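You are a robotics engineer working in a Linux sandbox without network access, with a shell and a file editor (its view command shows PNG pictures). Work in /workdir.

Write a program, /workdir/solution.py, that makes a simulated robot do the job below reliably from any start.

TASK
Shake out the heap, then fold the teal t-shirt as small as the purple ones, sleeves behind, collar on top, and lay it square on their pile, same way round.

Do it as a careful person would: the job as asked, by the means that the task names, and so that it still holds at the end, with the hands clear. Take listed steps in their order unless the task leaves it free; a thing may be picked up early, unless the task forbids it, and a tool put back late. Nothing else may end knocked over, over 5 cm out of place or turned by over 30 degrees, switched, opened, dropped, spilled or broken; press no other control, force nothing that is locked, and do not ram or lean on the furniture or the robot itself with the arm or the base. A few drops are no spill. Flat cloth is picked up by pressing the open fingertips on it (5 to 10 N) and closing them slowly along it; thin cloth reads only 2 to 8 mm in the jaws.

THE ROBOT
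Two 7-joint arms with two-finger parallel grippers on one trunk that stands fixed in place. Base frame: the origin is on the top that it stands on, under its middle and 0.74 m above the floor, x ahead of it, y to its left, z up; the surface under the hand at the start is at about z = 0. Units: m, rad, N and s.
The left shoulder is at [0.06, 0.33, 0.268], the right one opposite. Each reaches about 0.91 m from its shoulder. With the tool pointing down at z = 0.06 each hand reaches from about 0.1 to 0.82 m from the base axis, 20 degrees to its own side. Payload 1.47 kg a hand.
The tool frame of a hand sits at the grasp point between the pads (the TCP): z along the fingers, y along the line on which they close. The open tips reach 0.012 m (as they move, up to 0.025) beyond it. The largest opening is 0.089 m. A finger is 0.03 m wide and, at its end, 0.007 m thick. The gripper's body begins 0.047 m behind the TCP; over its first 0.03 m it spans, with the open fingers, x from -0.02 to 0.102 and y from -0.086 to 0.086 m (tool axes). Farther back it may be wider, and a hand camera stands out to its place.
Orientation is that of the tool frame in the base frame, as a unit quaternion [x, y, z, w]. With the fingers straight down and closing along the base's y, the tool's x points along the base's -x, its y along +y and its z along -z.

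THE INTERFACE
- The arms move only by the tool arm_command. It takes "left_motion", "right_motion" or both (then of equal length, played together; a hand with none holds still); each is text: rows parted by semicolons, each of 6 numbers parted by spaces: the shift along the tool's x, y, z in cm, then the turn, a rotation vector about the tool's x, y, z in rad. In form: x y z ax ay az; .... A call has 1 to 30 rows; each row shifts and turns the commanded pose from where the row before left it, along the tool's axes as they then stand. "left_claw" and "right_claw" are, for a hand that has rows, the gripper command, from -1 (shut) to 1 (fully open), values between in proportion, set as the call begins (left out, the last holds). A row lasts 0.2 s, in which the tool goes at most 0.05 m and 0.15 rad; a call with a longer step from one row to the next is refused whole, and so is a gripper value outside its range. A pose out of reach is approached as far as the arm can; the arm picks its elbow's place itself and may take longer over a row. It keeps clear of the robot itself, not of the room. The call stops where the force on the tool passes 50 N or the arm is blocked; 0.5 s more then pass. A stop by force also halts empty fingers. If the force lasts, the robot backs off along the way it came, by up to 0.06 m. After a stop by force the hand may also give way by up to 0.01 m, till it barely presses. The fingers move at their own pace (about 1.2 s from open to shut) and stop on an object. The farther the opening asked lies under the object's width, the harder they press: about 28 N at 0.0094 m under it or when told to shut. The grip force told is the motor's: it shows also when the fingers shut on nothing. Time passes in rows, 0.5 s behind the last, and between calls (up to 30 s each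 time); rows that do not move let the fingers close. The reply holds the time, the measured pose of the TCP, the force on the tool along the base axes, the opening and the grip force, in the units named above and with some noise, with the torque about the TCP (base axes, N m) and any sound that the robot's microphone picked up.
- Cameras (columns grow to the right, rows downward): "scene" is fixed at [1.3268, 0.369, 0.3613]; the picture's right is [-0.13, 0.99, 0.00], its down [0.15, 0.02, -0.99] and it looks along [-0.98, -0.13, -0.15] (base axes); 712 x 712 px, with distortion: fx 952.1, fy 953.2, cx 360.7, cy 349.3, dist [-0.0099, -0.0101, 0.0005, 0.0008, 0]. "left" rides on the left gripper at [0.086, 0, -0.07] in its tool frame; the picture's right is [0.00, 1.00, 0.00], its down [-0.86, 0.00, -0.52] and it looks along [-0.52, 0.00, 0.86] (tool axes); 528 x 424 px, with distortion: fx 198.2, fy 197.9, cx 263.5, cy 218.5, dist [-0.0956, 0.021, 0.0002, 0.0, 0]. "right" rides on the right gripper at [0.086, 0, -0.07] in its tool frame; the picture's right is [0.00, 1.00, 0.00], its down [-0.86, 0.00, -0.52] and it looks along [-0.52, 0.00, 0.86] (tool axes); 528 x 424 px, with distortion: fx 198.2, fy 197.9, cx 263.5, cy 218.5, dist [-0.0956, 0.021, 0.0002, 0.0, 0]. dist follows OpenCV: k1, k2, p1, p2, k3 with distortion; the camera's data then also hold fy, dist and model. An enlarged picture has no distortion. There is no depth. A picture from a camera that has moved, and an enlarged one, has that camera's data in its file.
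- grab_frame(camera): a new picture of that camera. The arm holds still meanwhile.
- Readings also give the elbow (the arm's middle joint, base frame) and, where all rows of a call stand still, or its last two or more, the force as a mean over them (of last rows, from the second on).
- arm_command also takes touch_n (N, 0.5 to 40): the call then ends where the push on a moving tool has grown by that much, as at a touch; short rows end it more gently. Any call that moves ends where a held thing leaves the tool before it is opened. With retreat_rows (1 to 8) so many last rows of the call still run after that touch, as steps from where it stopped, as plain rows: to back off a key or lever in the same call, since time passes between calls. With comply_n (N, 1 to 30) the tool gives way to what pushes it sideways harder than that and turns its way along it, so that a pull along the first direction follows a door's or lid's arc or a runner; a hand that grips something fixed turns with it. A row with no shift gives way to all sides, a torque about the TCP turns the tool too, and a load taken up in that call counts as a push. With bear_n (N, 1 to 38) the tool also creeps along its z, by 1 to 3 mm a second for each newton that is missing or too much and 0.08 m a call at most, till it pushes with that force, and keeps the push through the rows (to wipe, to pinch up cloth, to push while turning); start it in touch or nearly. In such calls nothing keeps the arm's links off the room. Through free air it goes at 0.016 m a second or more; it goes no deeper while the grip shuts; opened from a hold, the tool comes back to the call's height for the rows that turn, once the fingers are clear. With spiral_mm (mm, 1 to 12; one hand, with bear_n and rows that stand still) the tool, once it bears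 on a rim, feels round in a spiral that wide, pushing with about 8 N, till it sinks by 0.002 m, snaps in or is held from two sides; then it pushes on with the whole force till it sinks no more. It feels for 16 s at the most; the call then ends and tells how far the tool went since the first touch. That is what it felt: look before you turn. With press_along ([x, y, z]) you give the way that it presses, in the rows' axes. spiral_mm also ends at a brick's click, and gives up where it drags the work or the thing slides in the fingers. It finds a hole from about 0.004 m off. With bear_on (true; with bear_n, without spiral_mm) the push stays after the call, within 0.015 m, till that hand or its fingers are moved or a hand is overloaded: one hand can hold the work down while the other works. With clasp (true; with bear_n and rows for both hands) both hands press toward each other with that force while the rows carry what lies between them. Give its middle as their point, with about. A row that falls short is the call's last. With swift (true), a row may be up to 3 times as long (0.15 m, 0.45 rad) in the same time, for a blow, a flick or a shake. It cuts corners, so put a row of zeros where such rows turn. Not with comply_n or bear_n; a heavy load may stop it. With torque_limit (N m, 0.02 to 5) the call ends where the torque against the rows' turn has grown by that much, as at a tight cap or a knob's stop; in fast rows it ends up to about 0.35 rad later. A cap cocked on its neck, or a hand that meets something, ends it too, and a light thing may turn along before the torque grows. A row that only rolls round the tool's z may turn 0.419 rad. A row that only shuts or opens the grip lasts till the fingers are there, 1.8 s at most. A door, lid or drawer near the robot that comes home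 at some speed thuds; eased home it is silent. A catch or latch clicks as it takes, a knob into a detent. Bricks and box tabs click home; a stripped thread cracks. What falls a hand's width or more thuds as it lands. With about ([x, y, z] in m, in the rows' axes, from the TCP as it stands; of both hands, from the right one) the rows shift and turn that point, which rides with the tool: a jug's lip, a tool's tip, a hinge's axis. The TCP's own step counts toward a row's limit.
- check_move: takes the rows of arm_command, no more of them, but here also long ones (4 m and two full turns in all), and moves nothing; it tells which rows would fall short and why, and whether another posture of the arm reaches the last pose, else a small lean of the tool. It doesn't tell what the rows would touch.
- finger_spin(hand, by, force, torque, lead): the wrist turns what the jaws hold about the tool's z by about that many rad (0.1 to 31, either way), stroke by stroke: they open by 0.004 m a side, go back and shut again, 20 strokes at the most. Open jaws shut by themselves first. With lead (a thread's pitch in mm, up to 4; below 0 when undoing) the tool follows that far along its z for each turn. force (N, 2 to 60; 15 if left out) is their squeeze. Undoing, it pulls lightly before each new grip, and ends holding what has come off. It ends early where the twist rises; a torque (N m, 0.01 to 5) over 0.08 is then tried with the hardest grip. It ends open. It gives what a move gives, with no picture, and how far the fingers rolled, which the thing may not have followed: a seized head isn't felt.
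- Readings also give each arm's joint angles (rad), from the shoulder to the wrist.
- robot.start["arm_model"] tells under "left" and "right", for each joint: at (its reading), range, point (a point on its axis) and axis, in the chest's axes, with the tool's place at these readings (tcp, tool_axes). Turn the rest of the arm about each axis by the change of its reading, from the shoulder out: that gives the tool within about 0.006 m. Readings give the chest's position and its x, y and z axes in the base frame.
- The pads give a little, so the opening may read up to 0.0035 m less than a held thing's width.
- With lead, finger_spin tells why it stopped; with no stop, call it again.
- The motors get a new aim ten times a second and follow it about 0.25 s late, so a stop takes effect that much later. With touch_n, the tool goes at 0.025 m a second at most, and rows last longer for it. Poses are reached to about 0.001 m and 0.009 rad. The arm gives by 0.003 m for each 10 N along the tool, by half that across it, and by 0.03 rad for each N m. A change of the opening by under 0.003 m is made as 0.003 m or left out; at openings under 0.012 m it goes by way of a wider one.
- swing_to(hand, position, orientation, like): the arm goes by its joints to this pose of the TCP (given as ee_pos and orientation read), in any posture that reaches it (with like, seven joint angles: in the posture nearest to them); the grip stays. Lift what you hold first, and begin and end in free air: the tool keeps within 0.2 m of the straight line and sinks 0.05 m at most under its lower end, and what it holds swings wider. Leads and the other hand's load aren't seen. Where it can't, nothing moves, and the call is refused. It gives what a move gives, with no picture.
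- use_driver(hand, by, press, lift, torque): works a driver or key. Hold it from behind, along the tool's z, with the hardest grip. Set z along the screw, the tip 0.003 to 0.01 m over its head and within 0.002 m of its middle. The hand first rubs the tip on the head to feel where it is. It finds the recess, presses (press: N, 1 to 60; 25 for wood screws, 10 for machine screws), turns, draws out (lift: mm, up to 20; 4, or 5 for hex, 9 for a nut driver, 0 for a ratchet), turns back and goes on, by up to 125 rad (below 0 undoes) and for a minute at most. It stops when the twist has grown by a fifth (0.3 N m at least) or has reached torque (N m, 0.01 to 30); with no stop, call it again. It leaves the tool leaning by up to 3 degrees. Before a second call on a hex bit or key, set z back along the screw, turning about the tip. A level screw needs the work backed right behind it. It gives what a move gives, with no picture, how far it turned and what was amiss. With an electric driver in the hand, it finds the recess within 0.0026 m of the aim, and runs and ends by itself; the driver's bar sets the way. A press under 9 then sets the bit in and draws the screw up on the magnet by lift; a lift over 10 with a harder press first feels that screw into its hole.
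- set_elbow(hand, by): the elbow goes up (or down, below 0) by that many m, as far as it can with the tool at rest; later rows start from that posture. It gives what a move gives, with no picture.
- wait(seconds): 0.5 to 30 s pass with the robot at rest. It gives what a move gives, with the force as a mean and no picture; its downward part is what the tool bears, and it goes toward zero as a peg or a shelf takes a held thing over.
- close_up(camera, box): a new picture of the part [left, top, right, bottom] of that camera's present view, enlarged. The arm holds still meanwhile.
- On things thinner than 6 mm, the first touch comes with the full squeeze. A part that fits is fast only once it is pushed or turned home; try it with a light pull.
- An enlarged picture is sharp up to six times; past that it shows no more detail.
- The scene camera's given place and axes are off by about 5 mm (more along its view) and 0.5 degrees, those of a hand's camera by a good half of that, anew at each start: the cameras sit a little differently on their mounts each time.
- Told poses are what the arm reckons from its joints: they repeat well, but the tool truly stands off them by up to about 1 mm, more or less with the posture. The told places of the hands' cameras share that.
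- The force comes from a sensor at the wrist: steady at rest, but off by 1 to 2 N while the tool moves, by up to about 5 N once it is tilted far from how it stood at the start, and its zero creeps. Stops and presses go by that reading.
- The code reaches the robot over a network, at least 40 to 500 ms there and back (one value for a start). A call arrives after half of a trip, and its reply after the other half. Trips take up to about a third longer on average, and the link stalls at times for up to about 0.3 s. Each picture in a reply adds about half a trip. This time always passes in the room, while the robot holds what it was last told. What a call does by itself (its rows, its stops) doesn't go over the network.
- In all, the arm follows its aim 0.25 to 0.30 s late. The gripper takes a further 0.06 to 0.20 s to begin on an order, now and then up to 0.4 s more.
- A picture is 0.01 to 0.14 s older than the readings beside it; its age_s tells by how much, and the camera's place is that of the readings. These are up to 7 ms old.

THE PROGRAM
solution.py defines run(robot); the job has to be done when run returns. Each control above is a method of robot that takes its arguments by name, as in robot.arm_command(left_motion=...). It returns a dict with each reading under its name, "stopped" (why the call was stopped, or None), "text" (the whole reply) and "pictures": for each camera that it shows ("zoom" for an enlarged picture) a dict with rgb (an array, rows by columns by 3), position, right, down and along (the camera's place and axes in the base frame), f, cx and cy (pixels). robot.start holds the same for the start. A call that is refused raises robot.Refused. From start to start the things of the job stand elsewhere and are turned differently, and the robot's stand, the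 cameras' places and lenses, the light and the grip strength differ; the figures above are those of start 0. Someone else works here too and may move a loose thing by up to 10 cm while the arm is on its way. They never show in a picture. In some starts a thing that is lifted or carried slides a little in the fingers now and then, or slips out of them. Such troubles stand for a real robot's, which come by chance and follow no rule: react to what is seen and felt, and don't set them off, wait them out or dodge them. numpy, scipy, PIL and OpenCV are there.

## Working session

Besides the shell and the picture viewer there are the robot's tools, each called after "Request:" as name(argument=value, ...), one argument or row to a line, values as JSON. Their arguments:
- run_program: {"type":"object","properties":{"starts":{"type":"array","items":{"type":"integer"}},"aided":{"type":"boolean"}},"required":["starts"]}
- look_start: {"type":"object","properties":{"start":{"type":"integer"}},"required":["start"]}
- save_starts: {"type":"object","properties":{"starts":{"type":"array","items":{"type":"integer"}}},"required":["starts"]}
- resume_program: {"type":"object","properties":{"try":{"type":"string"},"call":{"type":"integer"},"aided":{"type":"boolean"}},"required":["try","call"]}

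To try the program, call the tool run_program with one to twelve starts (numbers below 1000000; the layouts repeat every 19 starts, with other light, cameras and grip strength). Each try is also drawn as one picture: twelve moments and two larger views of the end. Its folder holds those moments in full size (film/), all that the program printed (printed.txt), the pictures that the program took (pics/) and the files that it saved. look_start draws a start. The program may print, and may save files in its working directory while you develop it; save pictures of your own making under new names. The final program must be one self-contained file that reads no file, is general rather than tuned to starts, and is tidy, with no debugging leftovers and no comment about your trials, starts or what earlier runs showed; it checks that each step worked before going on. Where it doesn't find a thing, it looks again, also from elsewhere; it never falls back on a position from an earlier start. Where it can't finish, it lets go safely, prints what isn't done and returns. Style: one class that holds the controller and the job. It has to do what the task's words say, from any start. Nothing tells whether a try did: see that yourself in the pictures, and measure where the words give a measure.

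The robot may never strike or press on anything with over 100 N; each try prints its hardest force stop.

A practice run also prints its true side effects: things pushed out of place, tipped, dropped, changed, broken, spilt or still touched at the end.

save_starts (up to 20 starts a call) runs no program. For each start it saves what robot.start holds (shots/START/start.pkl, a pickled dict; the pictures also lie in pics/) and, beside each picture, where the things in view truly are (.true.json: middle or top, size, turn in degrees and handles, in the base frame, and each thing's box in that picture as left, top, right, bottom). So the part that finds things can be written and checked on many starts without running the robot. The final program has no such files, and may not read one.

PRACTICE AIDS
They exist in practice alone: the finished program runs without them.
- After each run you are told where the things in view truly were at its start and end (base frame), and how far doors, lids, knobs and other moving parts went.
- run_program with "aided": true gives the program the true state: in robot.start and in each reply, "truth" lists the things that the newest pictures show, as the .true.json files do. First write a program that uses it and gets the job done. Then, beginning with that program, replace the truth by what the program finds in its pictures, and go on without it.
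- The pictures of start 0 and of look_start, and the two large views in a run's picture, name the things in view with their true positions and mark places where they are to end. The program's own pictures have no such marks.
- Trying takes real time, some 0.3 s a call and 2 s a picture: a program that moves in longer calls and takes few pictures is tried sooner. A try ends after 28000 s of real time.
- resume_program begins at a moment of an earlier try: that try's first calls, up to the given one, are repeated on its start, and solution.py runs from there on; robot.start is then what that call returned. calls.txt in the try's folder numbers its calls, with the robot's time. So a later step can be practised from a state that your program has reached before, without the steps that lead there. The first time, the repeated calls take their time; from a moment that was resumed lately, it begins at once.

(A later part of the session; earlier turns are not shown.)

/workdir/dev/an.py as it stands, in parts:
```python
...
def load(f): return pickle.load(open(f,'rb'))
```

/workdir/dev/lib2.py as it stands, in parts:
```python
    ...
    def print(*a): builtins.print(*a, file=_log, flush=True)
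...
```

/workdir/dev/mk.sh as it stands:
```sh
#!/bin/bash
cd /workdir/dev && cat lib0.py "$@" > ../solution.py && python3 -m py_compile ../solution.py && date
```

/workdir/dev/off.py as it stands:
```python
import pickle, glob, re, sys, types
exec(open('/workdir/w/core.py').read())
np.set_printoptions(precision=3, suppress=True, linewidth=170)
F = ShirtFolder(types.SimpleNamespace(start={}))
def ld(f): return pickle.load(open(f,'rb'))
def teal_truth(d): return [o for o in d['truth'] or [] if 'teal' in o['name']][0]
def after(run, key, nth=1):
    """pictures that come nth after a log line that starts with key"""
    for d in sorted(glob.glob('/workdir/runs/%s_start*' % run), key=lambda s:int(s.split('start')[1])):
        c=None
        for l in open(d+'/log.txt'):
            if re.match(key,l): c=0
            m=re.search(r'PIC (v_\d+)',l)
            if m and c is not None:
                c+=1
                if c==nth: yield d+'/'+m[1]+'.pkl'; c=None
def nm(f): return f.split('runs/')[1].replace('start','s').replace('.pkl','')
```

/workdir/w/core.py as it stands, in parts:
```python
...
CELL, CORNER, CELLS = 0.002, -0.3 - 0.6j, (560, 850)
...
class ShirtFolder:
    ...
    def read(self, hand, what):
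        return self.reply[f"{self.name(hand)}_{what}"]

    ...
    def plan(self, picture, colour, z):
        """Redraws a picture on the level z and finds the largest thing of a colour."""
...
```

View /workdir/tmp/a.jpg

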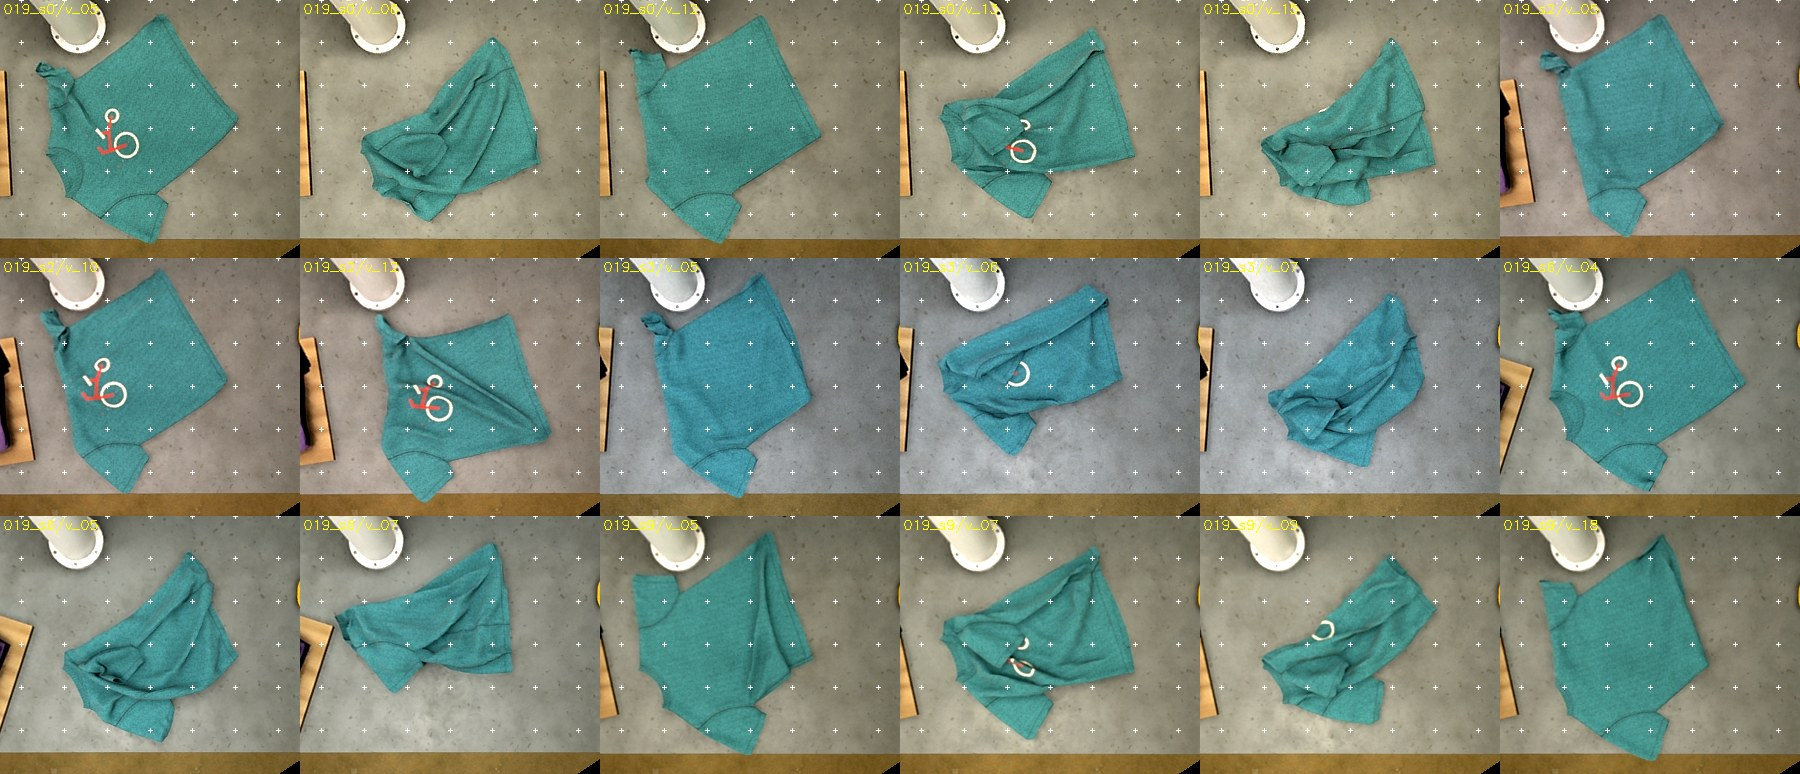

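```bash
cd /workdir; cat > tmp/site.py <<'E'
exec(open('/workdir/dev/off.py').read())
for s in range(19):
    st=pickle.load(open('shots/%d/start.pkl'%s,'rb')); o=[]
    for c in ('scene','left','right'):
        p=F.plan(st['pictures'][c],F.is_teal,0.02).points; o.append('%s %d %s'%(c,len(p),np.round(p.mean(),2) if len(p) else ''))
    print(s,o,np.round(st['left_ee_pos'],2),np.round(st['right_ee_pos'],2))
print(np.round(st['arm_model']['left']['range'],2).tolist())
import os
ims=[]
for s,c in ((17,'left'),(17,'right'),(17,'scene'),(7,'scene')):
    st=pickle.load(open('shots/%d/start.pkl'%s,'rb')); p=F.plan(st['pictures'][c],F.is_teal,0.0); o=p.rgb[:,:,::-1].copy()
    for x in np.arange(-0.2,0.81,0.1):
        for y in np.arange(-0.5,1.1,0.1): cv2.drawMarker(o,(int((y+0.6)/CELL),int((x+0.3)/CELL)),(255,255,255) if abs(x)>0.01 and abs(y)>0.01 else (0,0,255),cv2.MARKER_CROSS,5)
    ims.append(o[:,:650])
d=ld('runs/028_start16/v_03.pkl'); ims.append(F.plan(d['pic'],F.is_teal,0.0).rgb[:,:650,::-1].copy())
d=ld('runs/025_start16/v_02.pkl'); ims.append(F.plan(d['pic'],F.is_teal,0.0).rgb[:,:650,::-1].copy())
for o in ims[-2:]: cv2.drawMarker(o,(300,150),(0,0,255),cv2.MARKER_CROSS,15)
cv2.imwrite('tmp/a.jpg',np.vstack([np.hstack(ims[:3]),np.hstack(ims[3:])]))
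E
python3 tmp/site.py
```

```text
0 ['scene 14517 (0.26+0.41j)', 'left 6627 (0.32+0.42j)', 'right 7868 (0.34+0.42j)'] [0.39 0.44 0.35] [0.39 0.04 0.31]
1 ['scene 9156 (0.29+0.38j)', 'left 6416 (0.33+0.4j)', 'right 7247 (0.33+0.4j)'] [0.36 0.38 0.36] [0.39 0.06 0.35]
2 ['scene 13924 (0.26+0.47j)', 'left 6433 (0.32+0.4j)', 'right 8194 (0.33+0.41j)'] [0.4  0.48 0.34] [0.39 0.04 0.34]
3 ['scene 13700 (0.25+0.39j)', 'left 6524 (0.32+0.41j)', 'right 8300 (0.33+0.41j)'] [0.33 0.49 0.37] [0.39 0.06 0.34]
4 ['scene 10666 (0.29+0.42j)', 'left 6690 (0.32+0.41j)', 'right 4481 (0.36+0.38j)'] [0.39 0.47 0.35] [0.46 0.02 0.29]
5 ['scene 7685 (0.31+0.41j)', 'left 5757 (0.32+0.42j)', 'right 7686 (0.32+0.42j)'] [0.34 0.48 0.37] [0.38 0.07 0.37]
6 ['scene 9979 (0.31+0.4j)', 'left 6877 (0.33+0.4j)', 'right 7763 (0.33+0.41j)'] [0.42 0.48 0.28] [0.39 0.04 0.33]
7 ['scene 11483 (-0.01+0.09j)', 'left 34 (0.81+0.44j)', 'right 0 '] [0.44 0.47 0.29] [0.46 0.02 0.31]
8 ['scene 9252 (0.31+0.39j)', 'left 6304 (0.33+0.4j)', 'right 6945 (0.34+0.4j)'] [0.39 0.44 0.35] [0.39 0.04 0.28]
9 ['scene 10151 (0.28+0.43j)', 'left 6333 (0.32+0.42j)', 'right 8419 (0.32+0.43j)'] [0.41 0.49 0.29] [0.38 0.07 0.35]
10 ['scene 18768 (0.24+0.54j)', 'left 6628 (0.32+0.42j)', 'right 8155 (0.33+0.42j)'] [0.32 0.49 0.27] [0.39 0.07 0.35]
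11 ['scene 16591 (0.22+0.48j)', 'left 6392 (0.33+0.4j)', 'right 7851 (0.32+0.41j)'] [0.45 0.47 0.32] [0.39 0.06 0.34]
12 ['scene 9052 (0.32+0.43j)', 'left 6406 (0.32+0.42j)', 'right 6495 (0.35+0.4j)'] [0.42 0.47 0.28] [0.39 0.04 0.28]
13 ['scene 11134 (0.29+0.43j)', 'left 7053 (0.33+0.4j)', 'right 7380 (0.33+0.41j)'] [0.42 0.49 0.27] [0.38 0.08 0.35]
14 ['scene 9083 (0.27+0.39j)', 'left 6832 (0.32+0.4j)', 'right 7328 (0.34+0.41j)'] [0.32 0.33 0.36] [0.39 0.04 0.29]
15 ['scene 9066 (0.33+0.39j)', 'left 6277 (0.32+0.42j)', 'right 5735 (0.34+0.4j)'] [0.38 0.5  0.34] [0.39 0.04 0.28]
16 ['scene 13904 (0.25+0.46j)', 'left 6474 (0.33+0.4j)', 'right 7593 (0.32+0.41j)'] [0.35 0.37 0.34] [0.38 0.07 0.35]
17 ['scene 10141 (0.23-0.17j)', 'left 6470 (0.17-0.2j)', 'right 4369 (0.21-0.22j)'] [ 0.32 -0.04  0.37] [ 0.37 -0.5   0.31]
18 ['scene 11532 (0.28+0.43j)', 'left 7065 (0.32+0.42j)', 'right 7885 (0.33+0.42j)'] [0.36 0.53 0.35] [0.39 0.05 0.3 ]
[[-3.05, 3.05], [-2.02, 2.06], [-3.05, 3.05], [-0.05, 3.16], [-3.05, 3.05], [-1.66, 3.11], [-3.05, 3.05]]
```

View /workdir/tmp/a.jpg

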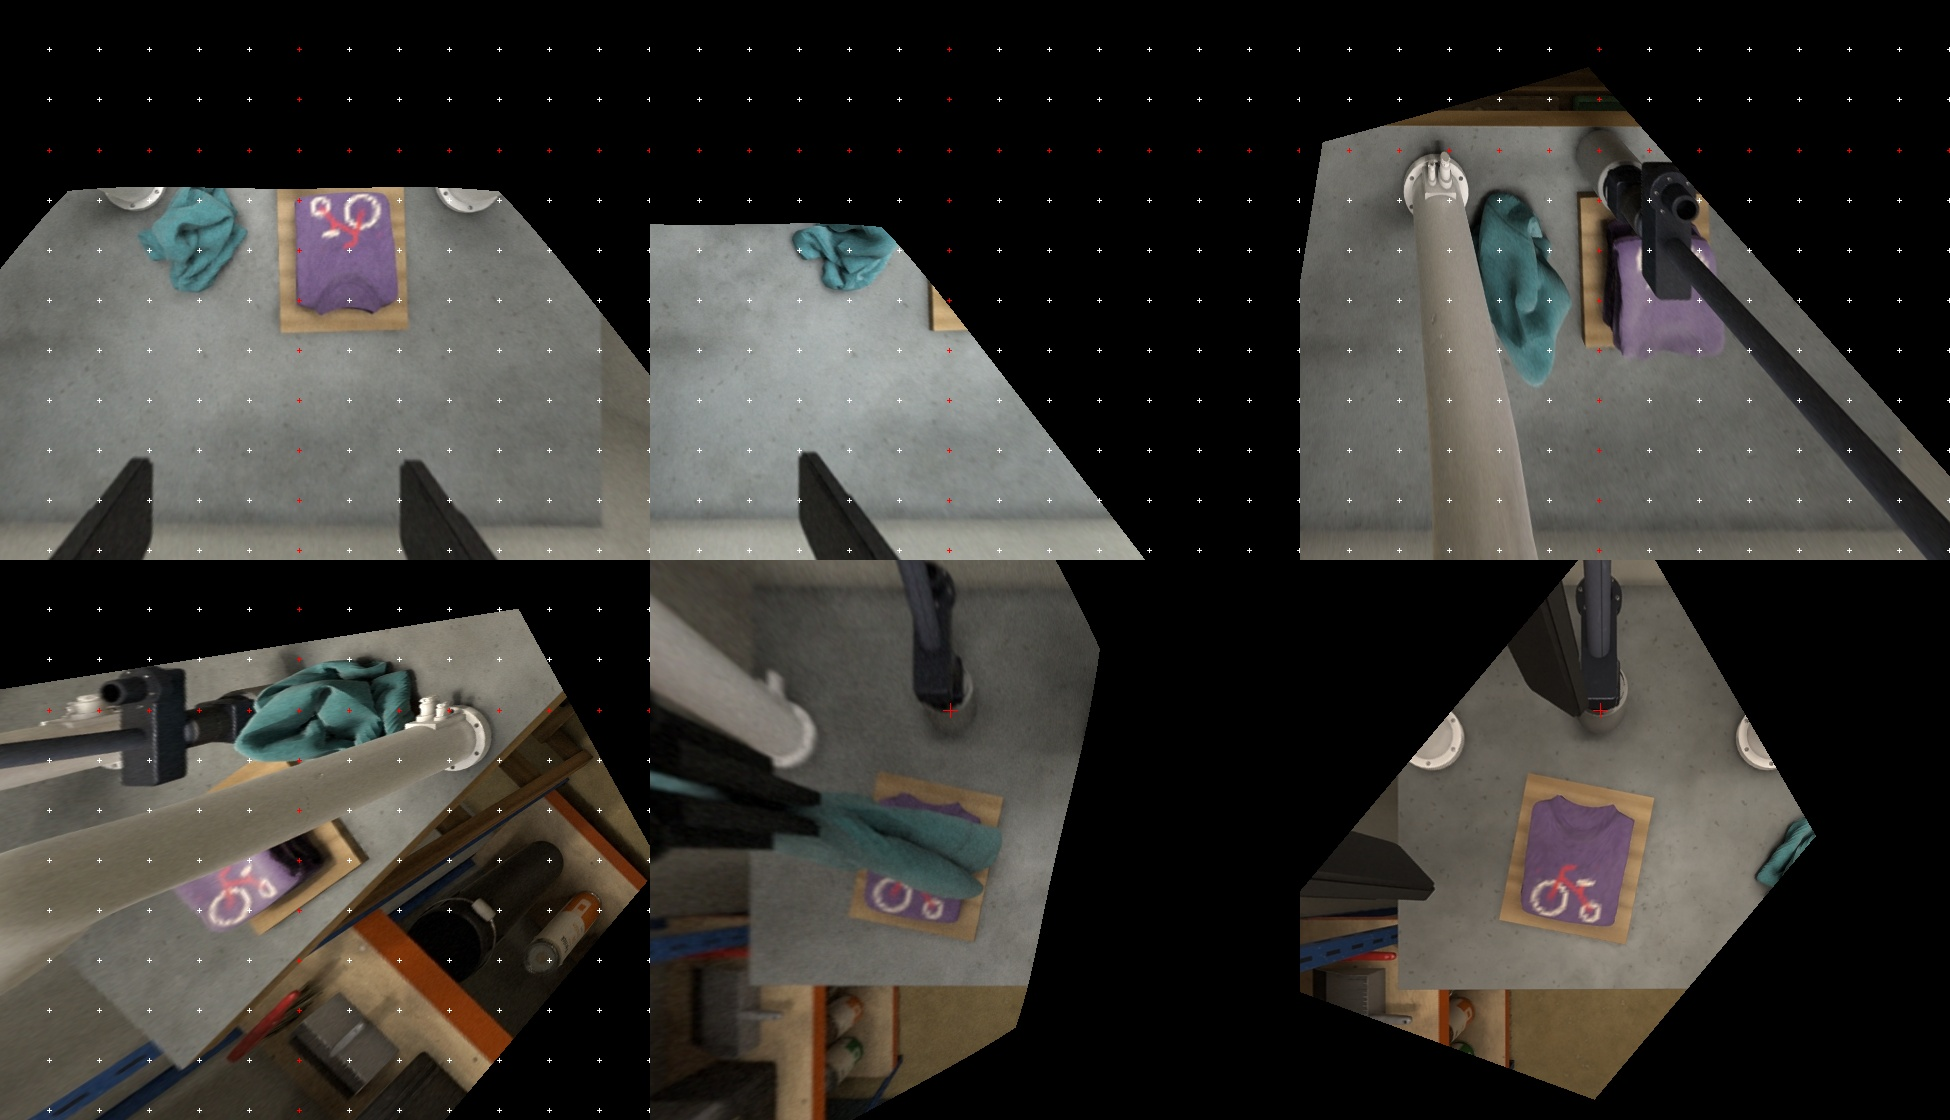

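```bash
cd /workdir/w; wc -l *.py; cat mk.sh; cat a_head.py
```

```text
    93 a_head.py
   160 b_move.py
   239 c_see.py
   834 core.py
   342 d_job.py
   238 ed1.py
    10 ed2.py
     8 ed3.py
     7 ed4.py
     8 ed5.py
    47 fake.py
     1 ids.py
     4 sub.py
    15 syn.py
    54 tail.py
    15 tfit.py
    16 tout.py
     3 x1.py
     7 x2.py
    11 x3.py
     8 x4.py
     9 x5.py
    44 x6.py
    14 x7.py
  2187 total
#!/bin/bash
# ./mk.sh [exp.py]  -> dev build ; ./mk.sh final -> clean build
cd /workdir/w
cat a_head.py b_move.py c_see.py d_job.py > core.py
if [ "$1" = final ]; then cp core.py ../solution.py; else
cat core.py tail.py $1 > ../solution.py
cat >> ../solution.py <<'EOT'
def run(robot):
    try:
        f = ShirtFolder(Spy(robot)); main(f)
    except Exception:
        if DRY: raise
        log(traceback.format_exc())
EOT
fi
python3 -m py_compile ../solution.py && date
"""Shakes out a t-shirt, folds it and lays it on the pile of folded ones.

Points on the table are complex numbers x + iy. Points of the shirt are complex too:
the real part runs from the hem to the collar, the imaginary part across.
"""
from collections import namedtuple
from contextlib import suppress

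import cv2
import numpy as np
from scipy.ndimage import binary_fill_holes, map_coordinates
from scipy.optimize import minimize
from scipy.spatial.transform import Rotation

# A hand: place, height, the side its camera stands on, and where the fingers lean to (rad).
Pose = namedtuple("Pose", "xy z yaw lean", defaults=(0j,))
# A picture redrawn from straight above, and the mask of one thing in it.
Plan = namedtuple("Plan", "rgb mask seen points")
# The shirt's pattern laid on the table; what lies beyond the crease is turned over.
Fit = namedtuple("Fit", "origin axis normal offset score", defaults=(1, 1, 0))
# A place on the shirt's edge, and the way from there into the cloth.
Grip = namedtuple("Grip", "xy inward")
# A folded shirt: its middle, the way from its collar to its crease, its length + i width, and where its print lies.
Packet = namedtuple("Packet", "middle way size picture")

MAIN, AID = 0, 1                    # the arm on the side of the free table, and the other one
BASE = (0.06 + 0.33j, 0.06 - 0.33j)
SHOULDER_Z, WRIST, ARM = 0.268, 0.247, 0.635
MAX_OPENING = 0.089
PINCH = 0.036                       # opening with which an edge is taken
EMPTY, FIRM = 0.0007, 0.0015        # shut fingers hold nothing below the one reading, enough above the other
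TOUCH_Z = 0.033                     # the fingertips are just clear of flat cloth
FAR = 0.85                          # farthest pinch from an arm's base

PARK = (Pose(0.25 + 0.75j, 0.35, 1.1), Pose(0.4 - 0.1j, 0.35, 0.6))
APART = (-8, 12)                    # degrees by which hands that work side by side lean apart
VIEWS = ((MAIN, 0.32 + 0.5j), (AID, 0.35 + 0.03j), (MAIN, 0.12 + 0.75j), (AID, 0.38 - 0.35j))
PILE_Z = 0.051
BOARD = 0.155 + 0.135j              # half the board's length and width
WIDTH = 0.164
PATIENCE = 600                      # seconds after which no new attempt is begun

CELL, CORNER, CELLS = 0.002, -0.3 - 0.6j, (560, 850)

HALF = np.array([0, 0.158j, 0.25 + 0.158j, 0.222 + 0.195j, 0.31 + 0.246j, 0.365 + 0.16j, 0.43 + 0.053j,
                 0.414 + 0.03j, 0.41])
PATTERN = np.r_[HALF, HALF[-2:0:-1].conj()]
OUTLINE = np.concatenate([np.linspace(a, b, int(abs(b - a) / 0.015) + 1, endpoint=False)
                          for a, b in zip(PATTERN, np.roll(PATTERN, -1))])
MIDDLE = 0.215
HEM, ARMPIT, CUFF, TIP, SEAM, NECK = HALF[1:7]
SHOULDER, NEAR_NECK = SEAM + (NECK - SEAM) * np.array([0.58, 0.85])
FAR_TOP = OUTLINE[(OUTLINE.real > 0.2) & (OUTLINE.imag > -0.06)]
FAR_FOOT = OUTLINE[(OUTLINE.real < 0.1) & (OUTLINE.imag > 0.04)]


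def cis(angle):
    return np.exp(1j * angle)


def deg(angle):
    return np.radians(angle)


def unit(z):
    return z / max(abs(z), 1e-9)


def along(z, direction):
    return (z * np.conj(direction)).real


def on_side(point, side):
    return complex(point.real, side * point.imag)


def wrap(angle, period=2 * np.pi):
    return (angle + period / 2) % period - period / 2


class ShirtFolder:
    """The controller of both arms and the job that they do."""

    def __init__(self, robot):
        self.robot, self.reply = robot, robot.start
        self.side = 1               # -1 mirrors the world, so that the free table is always at +y
        self.creases = None
        self.holding = set()
        self.last = None            # what was last done to open the shirt
        self.dragged_to = None
        self.edge = 0.55
        self.pile = None
```

```bash
cd /workdir/w; cat b_move.py
```

```text
    # ---------------------------------------------------------------- moving

    def name(self, hand):
        return ("left", "right")[::self.side][hand]

    def read(self, hand, what):
        return self.reply[f"{self.name(hand)}_{what}"]

    def call(self, control, **arguments):
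        self.reply = getattr(self.robot, control)(**arguments)
        if self.reply["stopped"]:
            raise RuntimeError(self.reply["stopped"])

    def tool(self, pose):
        """Position and rotation of the tool in the base frame."""
        tilt = Rotation.from_rotvec([self.side * pose.lean.imag, -pose.lean.real, 0])
        return (np.array([pose.xy.real, self.side * pose.xy.imag, pose.z]),
                tilt * Rotation.from_euler("xz", [np.pi, self.side * pose.yaw]))

    def pose(self, hand):
        """The measured pose; the last joint tells which way round the wrist is wound."""
        x, y, z = self.read(hand, "ee_pos")
        rotation = Rotation.from_quat(self.read(hand, "orientation"))
        fingers = rotation.apply([0, 0, 1])
        lean = unit(complex(fingers[0], self.side * fingers[1])) * np.arccos(np.clip(-fingers[2], -1, 1))
        pose = Pose(complex(x, self.side * y), z, 0.0, lean)
        yaw = self.side * (self.tool(pose)[1].inv() * rotation).as_rotvec()[2] * -1
        wound = self.heading(hand, pose.xy) + (1, -1)[hand] * self.read(hand, "joint angles")[6]
        return pose._replace(yaw=wound + wrap(yaw - wound))

    def gap(self):
        return abs(self.pose(MAIN).xy - self.pose(AID).xy)

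    @staticmethod
    def heading(hand, xy):
        return np.angle(xy - BASE[hand])

    @staticmethod
    def within_reach(hand, pose):
        """The pose, leaning out or in as much as the arm needs."""
        out, radius = unit(pose.xy - BASE[hand]), abs(pose.xy - BASE[hand])
        leans = pose.lean + out * np.arange(0, 1.4, 0.005) * (1 if radius > 0.4 else -0.4)
        wrists = abs(out * (radius - 0.02) - WRIST * leans * np.sinc(abs(leans) / np.pi))
        fine = (np.hypot(wrists, pose.z + WRIST * np.cos(abs(leans)) - SHOULDER_Z) < ARM) & (wrists > 0.2)
        return pose._replace(lean=leans[np.argmax(fine) if fine.any() else -1])

    def rows(self, hand, poses):
        place, rotation = np.array(self.read(hand, "ee_pos")), Rotation.from_quat(self.read(hand, "orientation"))
        rows = []
        for target, turned in map(self.tool, poses):
            rows.append(np.r_[100 * rotation.inv().apply(target - place), (rotation.inv() * turned).as_rotvec()])
            place, rotation = target, turned
        return ";".join(" ".join(f"{value:.4f}" for value in row) for row in rows)

    def play(self, paths, opening=None, **options):
        """Plays one pose a row, for one hand or both."""
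        for first in range(0, len(next(iter(paths.values()))), 30):
            arguments = {f"{self.name(h)}_motion": self.rows(h, path[first:first + 30]) for h, path in paths.items()}
            if opening is not None:
                arguments.update({f"{self.name(h)}_claw": 2 * opening / MAX_OPENING - 1 for h in paths})
            self.call("arm_command", **arguments, **options)
        if any(self.read(h, "width") < EMPTY for h in self.holding):
            raise RuntimeError("the cloth slipped out of the fingers")

    def move(self, *stations, pace=0.045, **options):
        """Moves through stations, each a pose for every hand that moves, by at most pace a row."""
        last = {h: self.pose(h) for h in stations[0]}
        paths = {h: [] for h in last}
        for station in stations:
            for count in range(1, 200):
                parts = {h: [last[h]] + [self.within_reach(h, Pose(*(a + (b - a) * k / count for a, b in zip(last[h], station[h]))))
                                         for k in range(1, count + 1)] for h in last}
                if all(max(np.hypot(abs(b.xy - a.xy), b.z - a.z), np.hypot(b.yaw - a.yaw, abs(b.lean - a.lean)) / 3) <= pace
                       for part in parts.values() for a, b in zip(part, part[1:])):
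                    break
            for h in last:
                paths[h] += parts[h][1:]
                last[h] = parts[h][-1]
        self.play(paths, swift=pace > 0.045, **options)
        for h, goal in last.items():
            if np.hypot(abs(self.pose(h).xy - goal.xy), self.pose(h).z - goal.z) > 0.025:
                raise RuntimeError(f"the {self.name(h)} hand did not get there")

    def swing(self, hand, pose, elbow=0.0):
        """Brings an empty hand to a pose with the arm in a plain posture, the elbow turned outward by elbow."""
        position, rotation = self.tool(self.within_reach(hand, pose))
        heading, sign = self.heading(hand, pose.xy), (1, -1)[hand]
        like = [elbow - sign * heading, -0.5, -elbow, 2.1, 0, 1.3, sign * (pose.yaw - heading)]
        arguments = dict(hand=self.name(hand), position=position.tolist(), orientation=rotation.as_quat().tolist(),
                         like=[float(q) for q in like])
        for other in (hand, 1 - hand):
            with suppress(self.robot.Refused):
                return self.call("swing_to", **arguments)
            if other not in self.holding:
                here = self.pose(other)
                self.move({other: here._replace(xy=here.xy + 0.08 * unit(PARK[other].xy - here.xy),
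                                                z=here.z + (0.06 if here.z < 0.3 else -0.06))})
        return self.call("swing_to", **arguments)

    def park(self, hand):
        if abs(self.pose(hand).xy - PARK[hand].xy) > 0.02:
            self.swing(hand, PARK[hand])

    def pinch_pose(self, hand, xy, inward, spin=0.0):
        """The pose for taking an edge: the jaws are level and close along inward, if the arm can reach so."""
        heading = self.heading(hand, xy)
        spin += wrap(np.angle(inward) + np.pi / 2 - heading - spin, np.pi)
        lean = self.within_reach(hand, Pose(xy, TOUCH_Z, 0)).lean
        if abs(lean) > 0.15:
            spin = np.clip(wrap(spin, np.pi), -0.5, 0.5)
        camera = cis(heading + spin)
        return Pose(xy + 0.012 * inward * abs(along(inward, camera)), TOUCH_Z, heading + spin,
                    camera * along(lean, camera) / max(np.cos(spin) ** 2, 0.25))

    def nip(self, hand, inward, opening):
        """Presses the inner finger on an edge and brings the outer one to it; tells whether they hold cloth."""
        down = Rotation.from_quat(self.read(hand, "orientation")).inv().apply([0, 0, -1]).tolist()
        for _ in range(8):
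            before = self.pose(hand)
            self.play({hand: [before] * 3}, bear_n=7, press_along=down)
            pose = self.pose(hand)
            if self.read(hand, "contact_force")[2] > 3 or before.z - pose.z < 0.003:
                break
        shift = 1j * cis(pose.yaw) * along(inward, 1j * cis(pose.yaw)) * opening / 2
        self.play({hand: [pose._replace(xy=pose.xy + k * shift) for k in (0.35, 0.7, 1, 1, 1)]}, 0,
                  bear_n=7, press_along=down)
        return self.read(hand, "width") > FIRM

    def pinch(self, spots, opening=PINCH, elbow=0.0):
        """Takes edges, given for each hand as a pose and the way into the cloth; a miss is tried again deeper."""
        for h, (pose, _) in sorted(spots.items()):
            self.swing(h, pose._replace(xy=pose.xy - 0.1 * pose.lean, z=pose.z + 0.1), elbow * (h == MAIN))
        self.move({h: pose for h, (pose, _) in spots.items()}, pace=0.03, opening=opening)
        for h, (pose, inward) in spots.items():
            for deeper in (0.011, 0.024, None):
                if self.nip(h, inward, opening):
                    self.holding.add(h)
                    break
                self.play({h: [self.pose(h)]}, opening)
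                if deeper is None:
                    raise RuntimeError("the fingers did not catch the cloth")
                again = pose._replace(xy=pose.xy + deeper * inward)
                self.move({h: self.pose(h)._replace(z=pose.z + 0.05)})
                self.move({h: again._replace(z=pose.z + 0.05)}, {h: again}, pace=0.02)

    def release(self, outward):
        """Lets go; each hand leaves outward, so that its inner finger lays the pinched edge flat."""
        poses = {h: self.pose(h) for h in outward}
        self.holding -= set(outward)
        self.play({h: [pose] for h, pose in poses.items()}, 0.025)
        with suppress(RuntimeError):            # a hand that is held up goes straight up from there
            self.move({h: p._replace(xy=p.xy + outward[h], z=p.z + 0.004) for h, p in poses.items()})
        poses = {h: self.pose(h) for h in outward}
        self.move({h: p._replace(xy=p.xy - 0.05 * p.lean, z=p.z + 0.085) for h, p in poses.items()})

    def shake(self):
        poses = {h: self.pose(h) for h in self.holding}
        swings = ((0.05, -0.02), (-0.05, -0.02), (0.05, -0.02), (-0.05, -0.02), (0, 0))
        self.play({h: [p._replace(xy=p.xy + dx, z=p.z + dz) for dx, dz in swings] for h, p in poses.items()}, swift=True)
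```

```bash
cd /workdir/w; cat c_see.py
```

```text
    # ---------------------------------------------------------------- seeing

    @staticmethod
    def is_teal(rgb):
        r, g, b = np.moveaxis(cv2.GaussianBlur(rgb, (0, 0), 0.8) + 4.0, -1, 0)
        return (g > 1.25 * r) & (b > 1.15 * r) & (b < 1.3 * g) & (g > 20)

    def plan(self, picture, colour, z):
        """Redraws a picture on the level z and finds the largest thing of a colour."""
        i, j = np.indices(CELLS, np.float32)
        ray = np.stack([CORNER.real + CELL * i, self.side * (CORNER.imag + CELL * j), np.full(CELLS, z)], -1)
        x, y, depth = ((ray - picture["position"]) @ np.array([picture[k] for k in ("right", "down", "along")]).T).T
        x, y = (x / np.maximum(depth, 1e-3)).T, (y / np.maximum(depth, 1e-3)).T
        square = x * x + y * y
        k1, k2 = picture["dist"][:2] if picture.get("dist") is not None else (0, 0)
        bend = 1 + square * (k1 + square * k2)
        u = picture["cx"] + picture["f"] * x * bend
        v = picture["cy"] + picture.get("fy", picture["f"]) * y * bend
        rows, columns = picture["rgb"].shape[:2]
        seen = (square < 5) & (u >= 0) & (u <= columns - 1) & (v >= 0) & (v <= rows - 1)
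        u, v = (np.where(seen, w, -9).astype(np.float32) for w in (u, v))
        rgb = cv2.remap(picture["rgb"], u, v, cv2.INTER_LINEAR)
        mask = cv2.morphologyEx(colour(rgb).astype(np.uint8), cv2.MORPH_OPEN, np.ones((3, 3)))
        count, labels, stats, _ = cv2.connectedComponentsWithStats(
            cv2.morphologyEx(mask, cv2.MORPH_CLOSE, np.ones((7, 7))))
        mask = binary_fill_holes(labels == 1 + np.argmax(stats[1:, 4])) if count > 1 else mask > 0
        return Plan(rgb, mask, seen, CORNER + CELL * (np.argwhere(mask) @ [1, 1j]))

    @staticmethod
    def draw(polygons, corner, cell, shape):
        """The mask that these polygons cover."""
        image = np.zeros(shape, np.uint8)
        for polygon in polygons:
            z = (polygon - corner) / cell * 16
            cv2.fillPoly(image, [np.rint(np.c_[z.imag, z.real]).astype(np.int32)], 1, shift=4)
        return image > 0

    @staticmethod
    def layers(fit):
        """The outlines of the part before the crease and of the part turned over."""
        beyond = along(OUTLINE - MIDDLE, fit.normal) - fit.offset
        over = np.maximum(beyond, 0)
        parts = [OUTLINE - over * fit.normal, OUTLINE - (beyond + over) * fit.normal]
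        return [fit.origin + fit.axis * part for part in parts[:1 + (over.max() > 0)]]

    def refine(self, plan, fit):
        """Shifts and turns the pattern, and its crease, till it covers the shirt best."""
        low = np.maximum(np.argwhere(plan.mask).min(0) - 30, 0)
        high = np.argwhere(plan.mask).max(0) + 30
        mask = plan.mask[low[0]:high[0], low[1]:high[1]]
        corner, middle = CORNER + CELL * complex(*low), fit.origin + fit.axis * MIDDLE

        def varied(step):
            x, y, turn, swivel, shift = step
            axis = fit.axis * cis(0.06 * turn)
            return Fit(middle + 0.012 * complex(x, y) - axis * MIDDLE, axis, fit.normal * cis(0.06 * swivel),
                       fit.offset + 0.012 * shift, 0)

        def miss(step):
            drawn = self.draw(self.layers(varied(step)), corner, CELL, mask.shape)
            return np.count_nonzero(drawn ^ mask) / np.count_nonzero(drawn | mask)

        best = minimize(miss, np.zeros(5), method="Nelder-Mead",
                        options=dict(initial_simplex=np.eye(6, 5, -1), xatol=0.05, fatol=1e-3, maxfev=200))
        return varied(best.x)._replace(score=1 - best.fun)

    def fit_outline(self, plan, fit, outline):
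        """Shifts and turns the pattern till most of these points of it lie on the shirt's edge."""
        mask = plan.mask.astype(np.uint8)
        distance = CELL * sum(cv2.distanceTransform(m, cv2.DIST_L2, 5) for m in (mask, 1 - mask)) - CELL / 2
        centre = outline.mean()

        def varied(step):
            axis = fit.axis * cis(0.05 * step[2])
            return fit._replace(origin=fit.origin + (fit.axis - axis) * centre + 0.01 * complex(*step[:2]), axis=axis)

        def misses(step):
            cells = (varied(step).origin + varied(step).axis * outline - CORNER) / CELL
            miss = map_coordinates(distance, [cells.real, cells.imag], order=1, mode="nearest")
            return np.where(self.inside(CORNER + CELL * cells) < 0, np.minimum(miss, 0.01), miss)

        best = np.zeros(3)
        for scale in (0.03, 0.012, 0.005):
            best = minimize(lambda step: np.log1p((misses(step) / scale) ** 2).sum(), best, method="Nelder-Mead",
                            options=dict(initial_simplex=best + np.eye(4, 3, -1), xatol=0.02, fatol=0.01)).x
        return varied(best)._replace(score=np.mean(misses(best) < 0.012))

    def fit_creased(self, plan):
        """Where the pattern, folded once along a long side of the shirt's outline, covers it best."""
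        cell, corner, shape = 0.008, -0.52 - 0.32j, (70, 80)
        grid = corner + cell * (np.moveaxis(np.indices(shape), 0, -1) @ [1, 1j])
        if self.creases is None:
            fits, masks = [], []
            for normal in cis(deg(np.arange(0, 360, 6))):
                for offset in np.arange(0, along(OUTLINE - MIDDLE, normal).max(), 0.02):
                    fit = Fit(-offset - MIDDLE / normal, 1 / normal, normal, offset, 0)
                    centre = grid[self.draw(self.layers(fit), corner, cell, shape)].mean()
                    fits.append(fit._replace(origin=fit.origin - 1j * centre.imag))
                    masks.append(self.draw(self.layers(fits[-1]), corner, cell, shape).ravel())
            self.creases = fits, np.array(masks, np.float32)
        fits, masks = self.creases
        hull = cv2.convexHull(np.c_[plan.points.real, plan.points.imag].astype(np.float32))
        hull = cv2.approxPolyDP(hull, 0.015, True)[:, 0] @ [1, 1j]
        centre, found = plan.points.mean(), []
        for a, b in zip(hull, np.roll(hull, 1)):
            if abs(b - a) < 0.12:
                continue
            outward = unit(b - a) * 1j * np.sign(along(a - centre, (b - a) * 1j))
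            foot = centre + outward * (along(a - centre, outward) - 0.006)
            mask = self.lookup(plan.mask, foot + outward * grid).ravel().astype(np.float32)
            both = masks @ mask
            scores = both / (masks.sum(1) + mask.sum() - both)
            for k in np.argsort(-scores)[:2]:
                found.append(fits[k]._replace(origin=foot + outward * fits[k].origin, axis=outward * fits[k].axis,
                                              score=scores[k]))
        found = [self.refine(plan, fit) for fit in sorted(found, key=lambda f: -f.score)[:3]]
        return max(found, key=lambda f: f.score, default=Fit(centre, 1))

    @staticmethod
    def lookup(image, points):
        """The cells of a plan at these points."""
        z = (np.asarray(points) - CORNER) / CELL
        return image[np.clip(np.rint(z.real), 0, CELLS[0] - 1).astype(int),
                     np.clip(np.rint(z.imag), 0, CELLS[1] - 1).astype(int)]

    def print_area(self, plan):
        """How much of the picture printed on the shirt's front is in view."""
        inner = cv2.erode(plan.mask.astype(np.uint8), np.ones((9, 9))) > 0
        red = plan.rgb[..., 0].astype(float)
        return CELL ** 2 * np.count_nonzero(inner & ~self.is_teal(plan.rgb) & (red > 1.5 * np.median(red[plan.mask])))

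    @staticmethod
    def is_purple(rgb):
        r, g, b = np.moveaxis(cv2.GaussianBlur(rgb, (0, 0), 0.8) + 4.0, -1, 0)
        return (r > 1.15 * g) & (b > 1.15 * g) & (b > 0.8 * r)

    def look_from(self, hand, xy, z, colour, level):
        """A plan of the table round xy, taken by this hand from the height z."""
        heading = self.heading(hand, xy)
        self.swing(hand, Pose(xy, z, heading, deg(12) * cis(heading)), 0.3 * (hand == MAIN))
        if self.read(hand, "width") < 0.08:
            self.play({hand: [self.pose(hand)]}, MAX_OPENING)
        picture = self.robot.close_up(camera=self.name(hand), box=[70, 0, 460, 313])["pictures"]["zoom"]
        return self.plan(picture, colour, level)

    def search(self, views, z, colour, level):
        """Looks from one place after the other, with the idle arm out of the way, till a thing is in view."""
        for hand, xy in views:
            self.park(1 - hand)
            plan = self.look_from(hand, xy, z, colour, level)
            if np.count_nonzero(self.inside(plan.points) > 0.02) > 2000:
                return plan
        raise RuntimeError("a shirt is nowhere in view")

    def look(self):
        """A plan of the teal shirt on the table."""
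        return self.search(VIEWS, 0.45, self.is_teal, 0.006)

    def look_on_pile(self):
        """A plan of the teal shirt on the pile."""
        return self.search([(AID, self.pile.middle), *VIEWS], 0.34, self.is_teal, PILE_Z + 0.016)

    def packet(self, plan, colour):
        """Measures a folded shirt; its print lies toward the crease."""
        middle, size, angle = cv2.minAreaRect(np.c_[plan.points.real, plan.points.imag].astype(np.float32))
        middle, way = complex(*middle), cis(deg(angle + 90 * (size[1] > size[0])))
        inner = np.add.outer(np.linspace(-0.4, 0.4, 60) * max(size), np.linspace(-0.38j, 0.38j, 50) * min(size))
        printed = inner[~self.lookup(colour(plan.rgb), middle + way * inner)]
        picture = printed.mean() if len(printed) > 30 else 0j
        turn = -1 if picture.real < 0 else 1
        return Packet(middle, turn * way, complex(max(size), min(size)), turn * picture)

    def find_pile(self):
        """Measures the purple shirts from right above them."""
        xy = self.pile.middle if self.pile else VIEWS[1][1]
        for _ in range(3):
            plan = self.search([(AID, xy), *VIEWS], 0.34, self.is_purple, PILE_Z - 0.008)
            pile = self.packet(plan, self.is_purple)
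            self.pile = pile._replace(middle=pile.middle - 0.004 * pile.way, size=pile.size + 0.016 + 0.012j)
            xy, before = self.pile.middle, xy
            if abs(xy - before) < 0.06 and self.pile.picture:
                return
        raise RuntimeError("the pile is not plain to see")

    def inside(self, xy):
        """How far these points lie from the table's edge."""
        return self.edge - np.real(xy)

    def beside_board(self, xy):
        """How far these points lie from the board that bears the pile."""
        local = (xy - self.pile.middle) / self.pile.way
        return np.maximum(abs(local.real) - BOARD.real, abs(local.imag) - BOARD.imag)

    def corner(self, plan, guess, outward, within=0.05):
        """The shirt's outermost point near a guess, or None."""
        points = plan.points[self.inside(plan.points) > 0.005]
        near = points[abs(points - guess) < within]
        if not len(near):
            return None
        out = along(near, outward)
        tip = near[out > out.max() - 0.003].mean()
        return Grip(tip, unit(points[abs(points - tip) < 0.04].mean() - tip))

    def far_end(self, plan, origin):
        """The corner that lies farthest from origin."""
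        end = plan.points[np.argmax(abs(plan.points - origin) * (self.inside(plan.points) > 0.005))]
        return self.corner(plan, end, unit(end - origin), 0.1)

    @staticmethod
    def covered(fit, point):
        """Whether the crease puts another part of the shirt over or under this point of it."""
        beyond = along(point - MIDDLE, fit.normal) - fit.offset
        image = point - 2 * beyond * fit.normal
        outline = np.c_[PATTERN.real, PATTERN.imag].astype(np.float32)
        return abs(beyond) > 0.045 and cv2.pointPolygonTest(outline, (image.real, image.imag), True) > -0.01

    def free_corner(self, plan, fit, point):
        """Where a hem corner or sleeve tip lies, or None if other cloth lies over or under it."""
        outward = unit(on_side(-1 + 1j if point.real < MIDDLE else 0.25 + 1j, np.sign(point.imag)))
        beyond = along(point - MIDDLE, fit.normal) - fit.offset
        if self.covered(fit, point):
            return None
        if abs(beyond) <= 0.045:
            outward = unit(outward - along(outward, fit.normal) * fit.normal)
        elif beyond > 0:
            outward -= 2 * along(outward, fit.normal) * fit.normal
        return self.corner(plan, fit.origin + fit.axis * (point - 2 * max(beyond, 0) * fit.normal), fit.axis * outward)

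    def border(self, plan, start, outward, within=0.3):
        """The shirt's last point on the way outward from start."""
        way = start + outward * np.arange(0, within, CELL / 2)
        covered = way[self.lookup(plan.mask, way)]
        return covered[-1] if len(covered) else start

    def edge_grip(self, plan, fit, point, outward):
        """The shirt's edge where the pattern has it at this point."""
        xy = self.border(plan, fit.origin + fit.axis * (point - 0.06 * outward), fit.axis * outward, 0.1)
        return Grip(xy, -fit.axis * outward)
```

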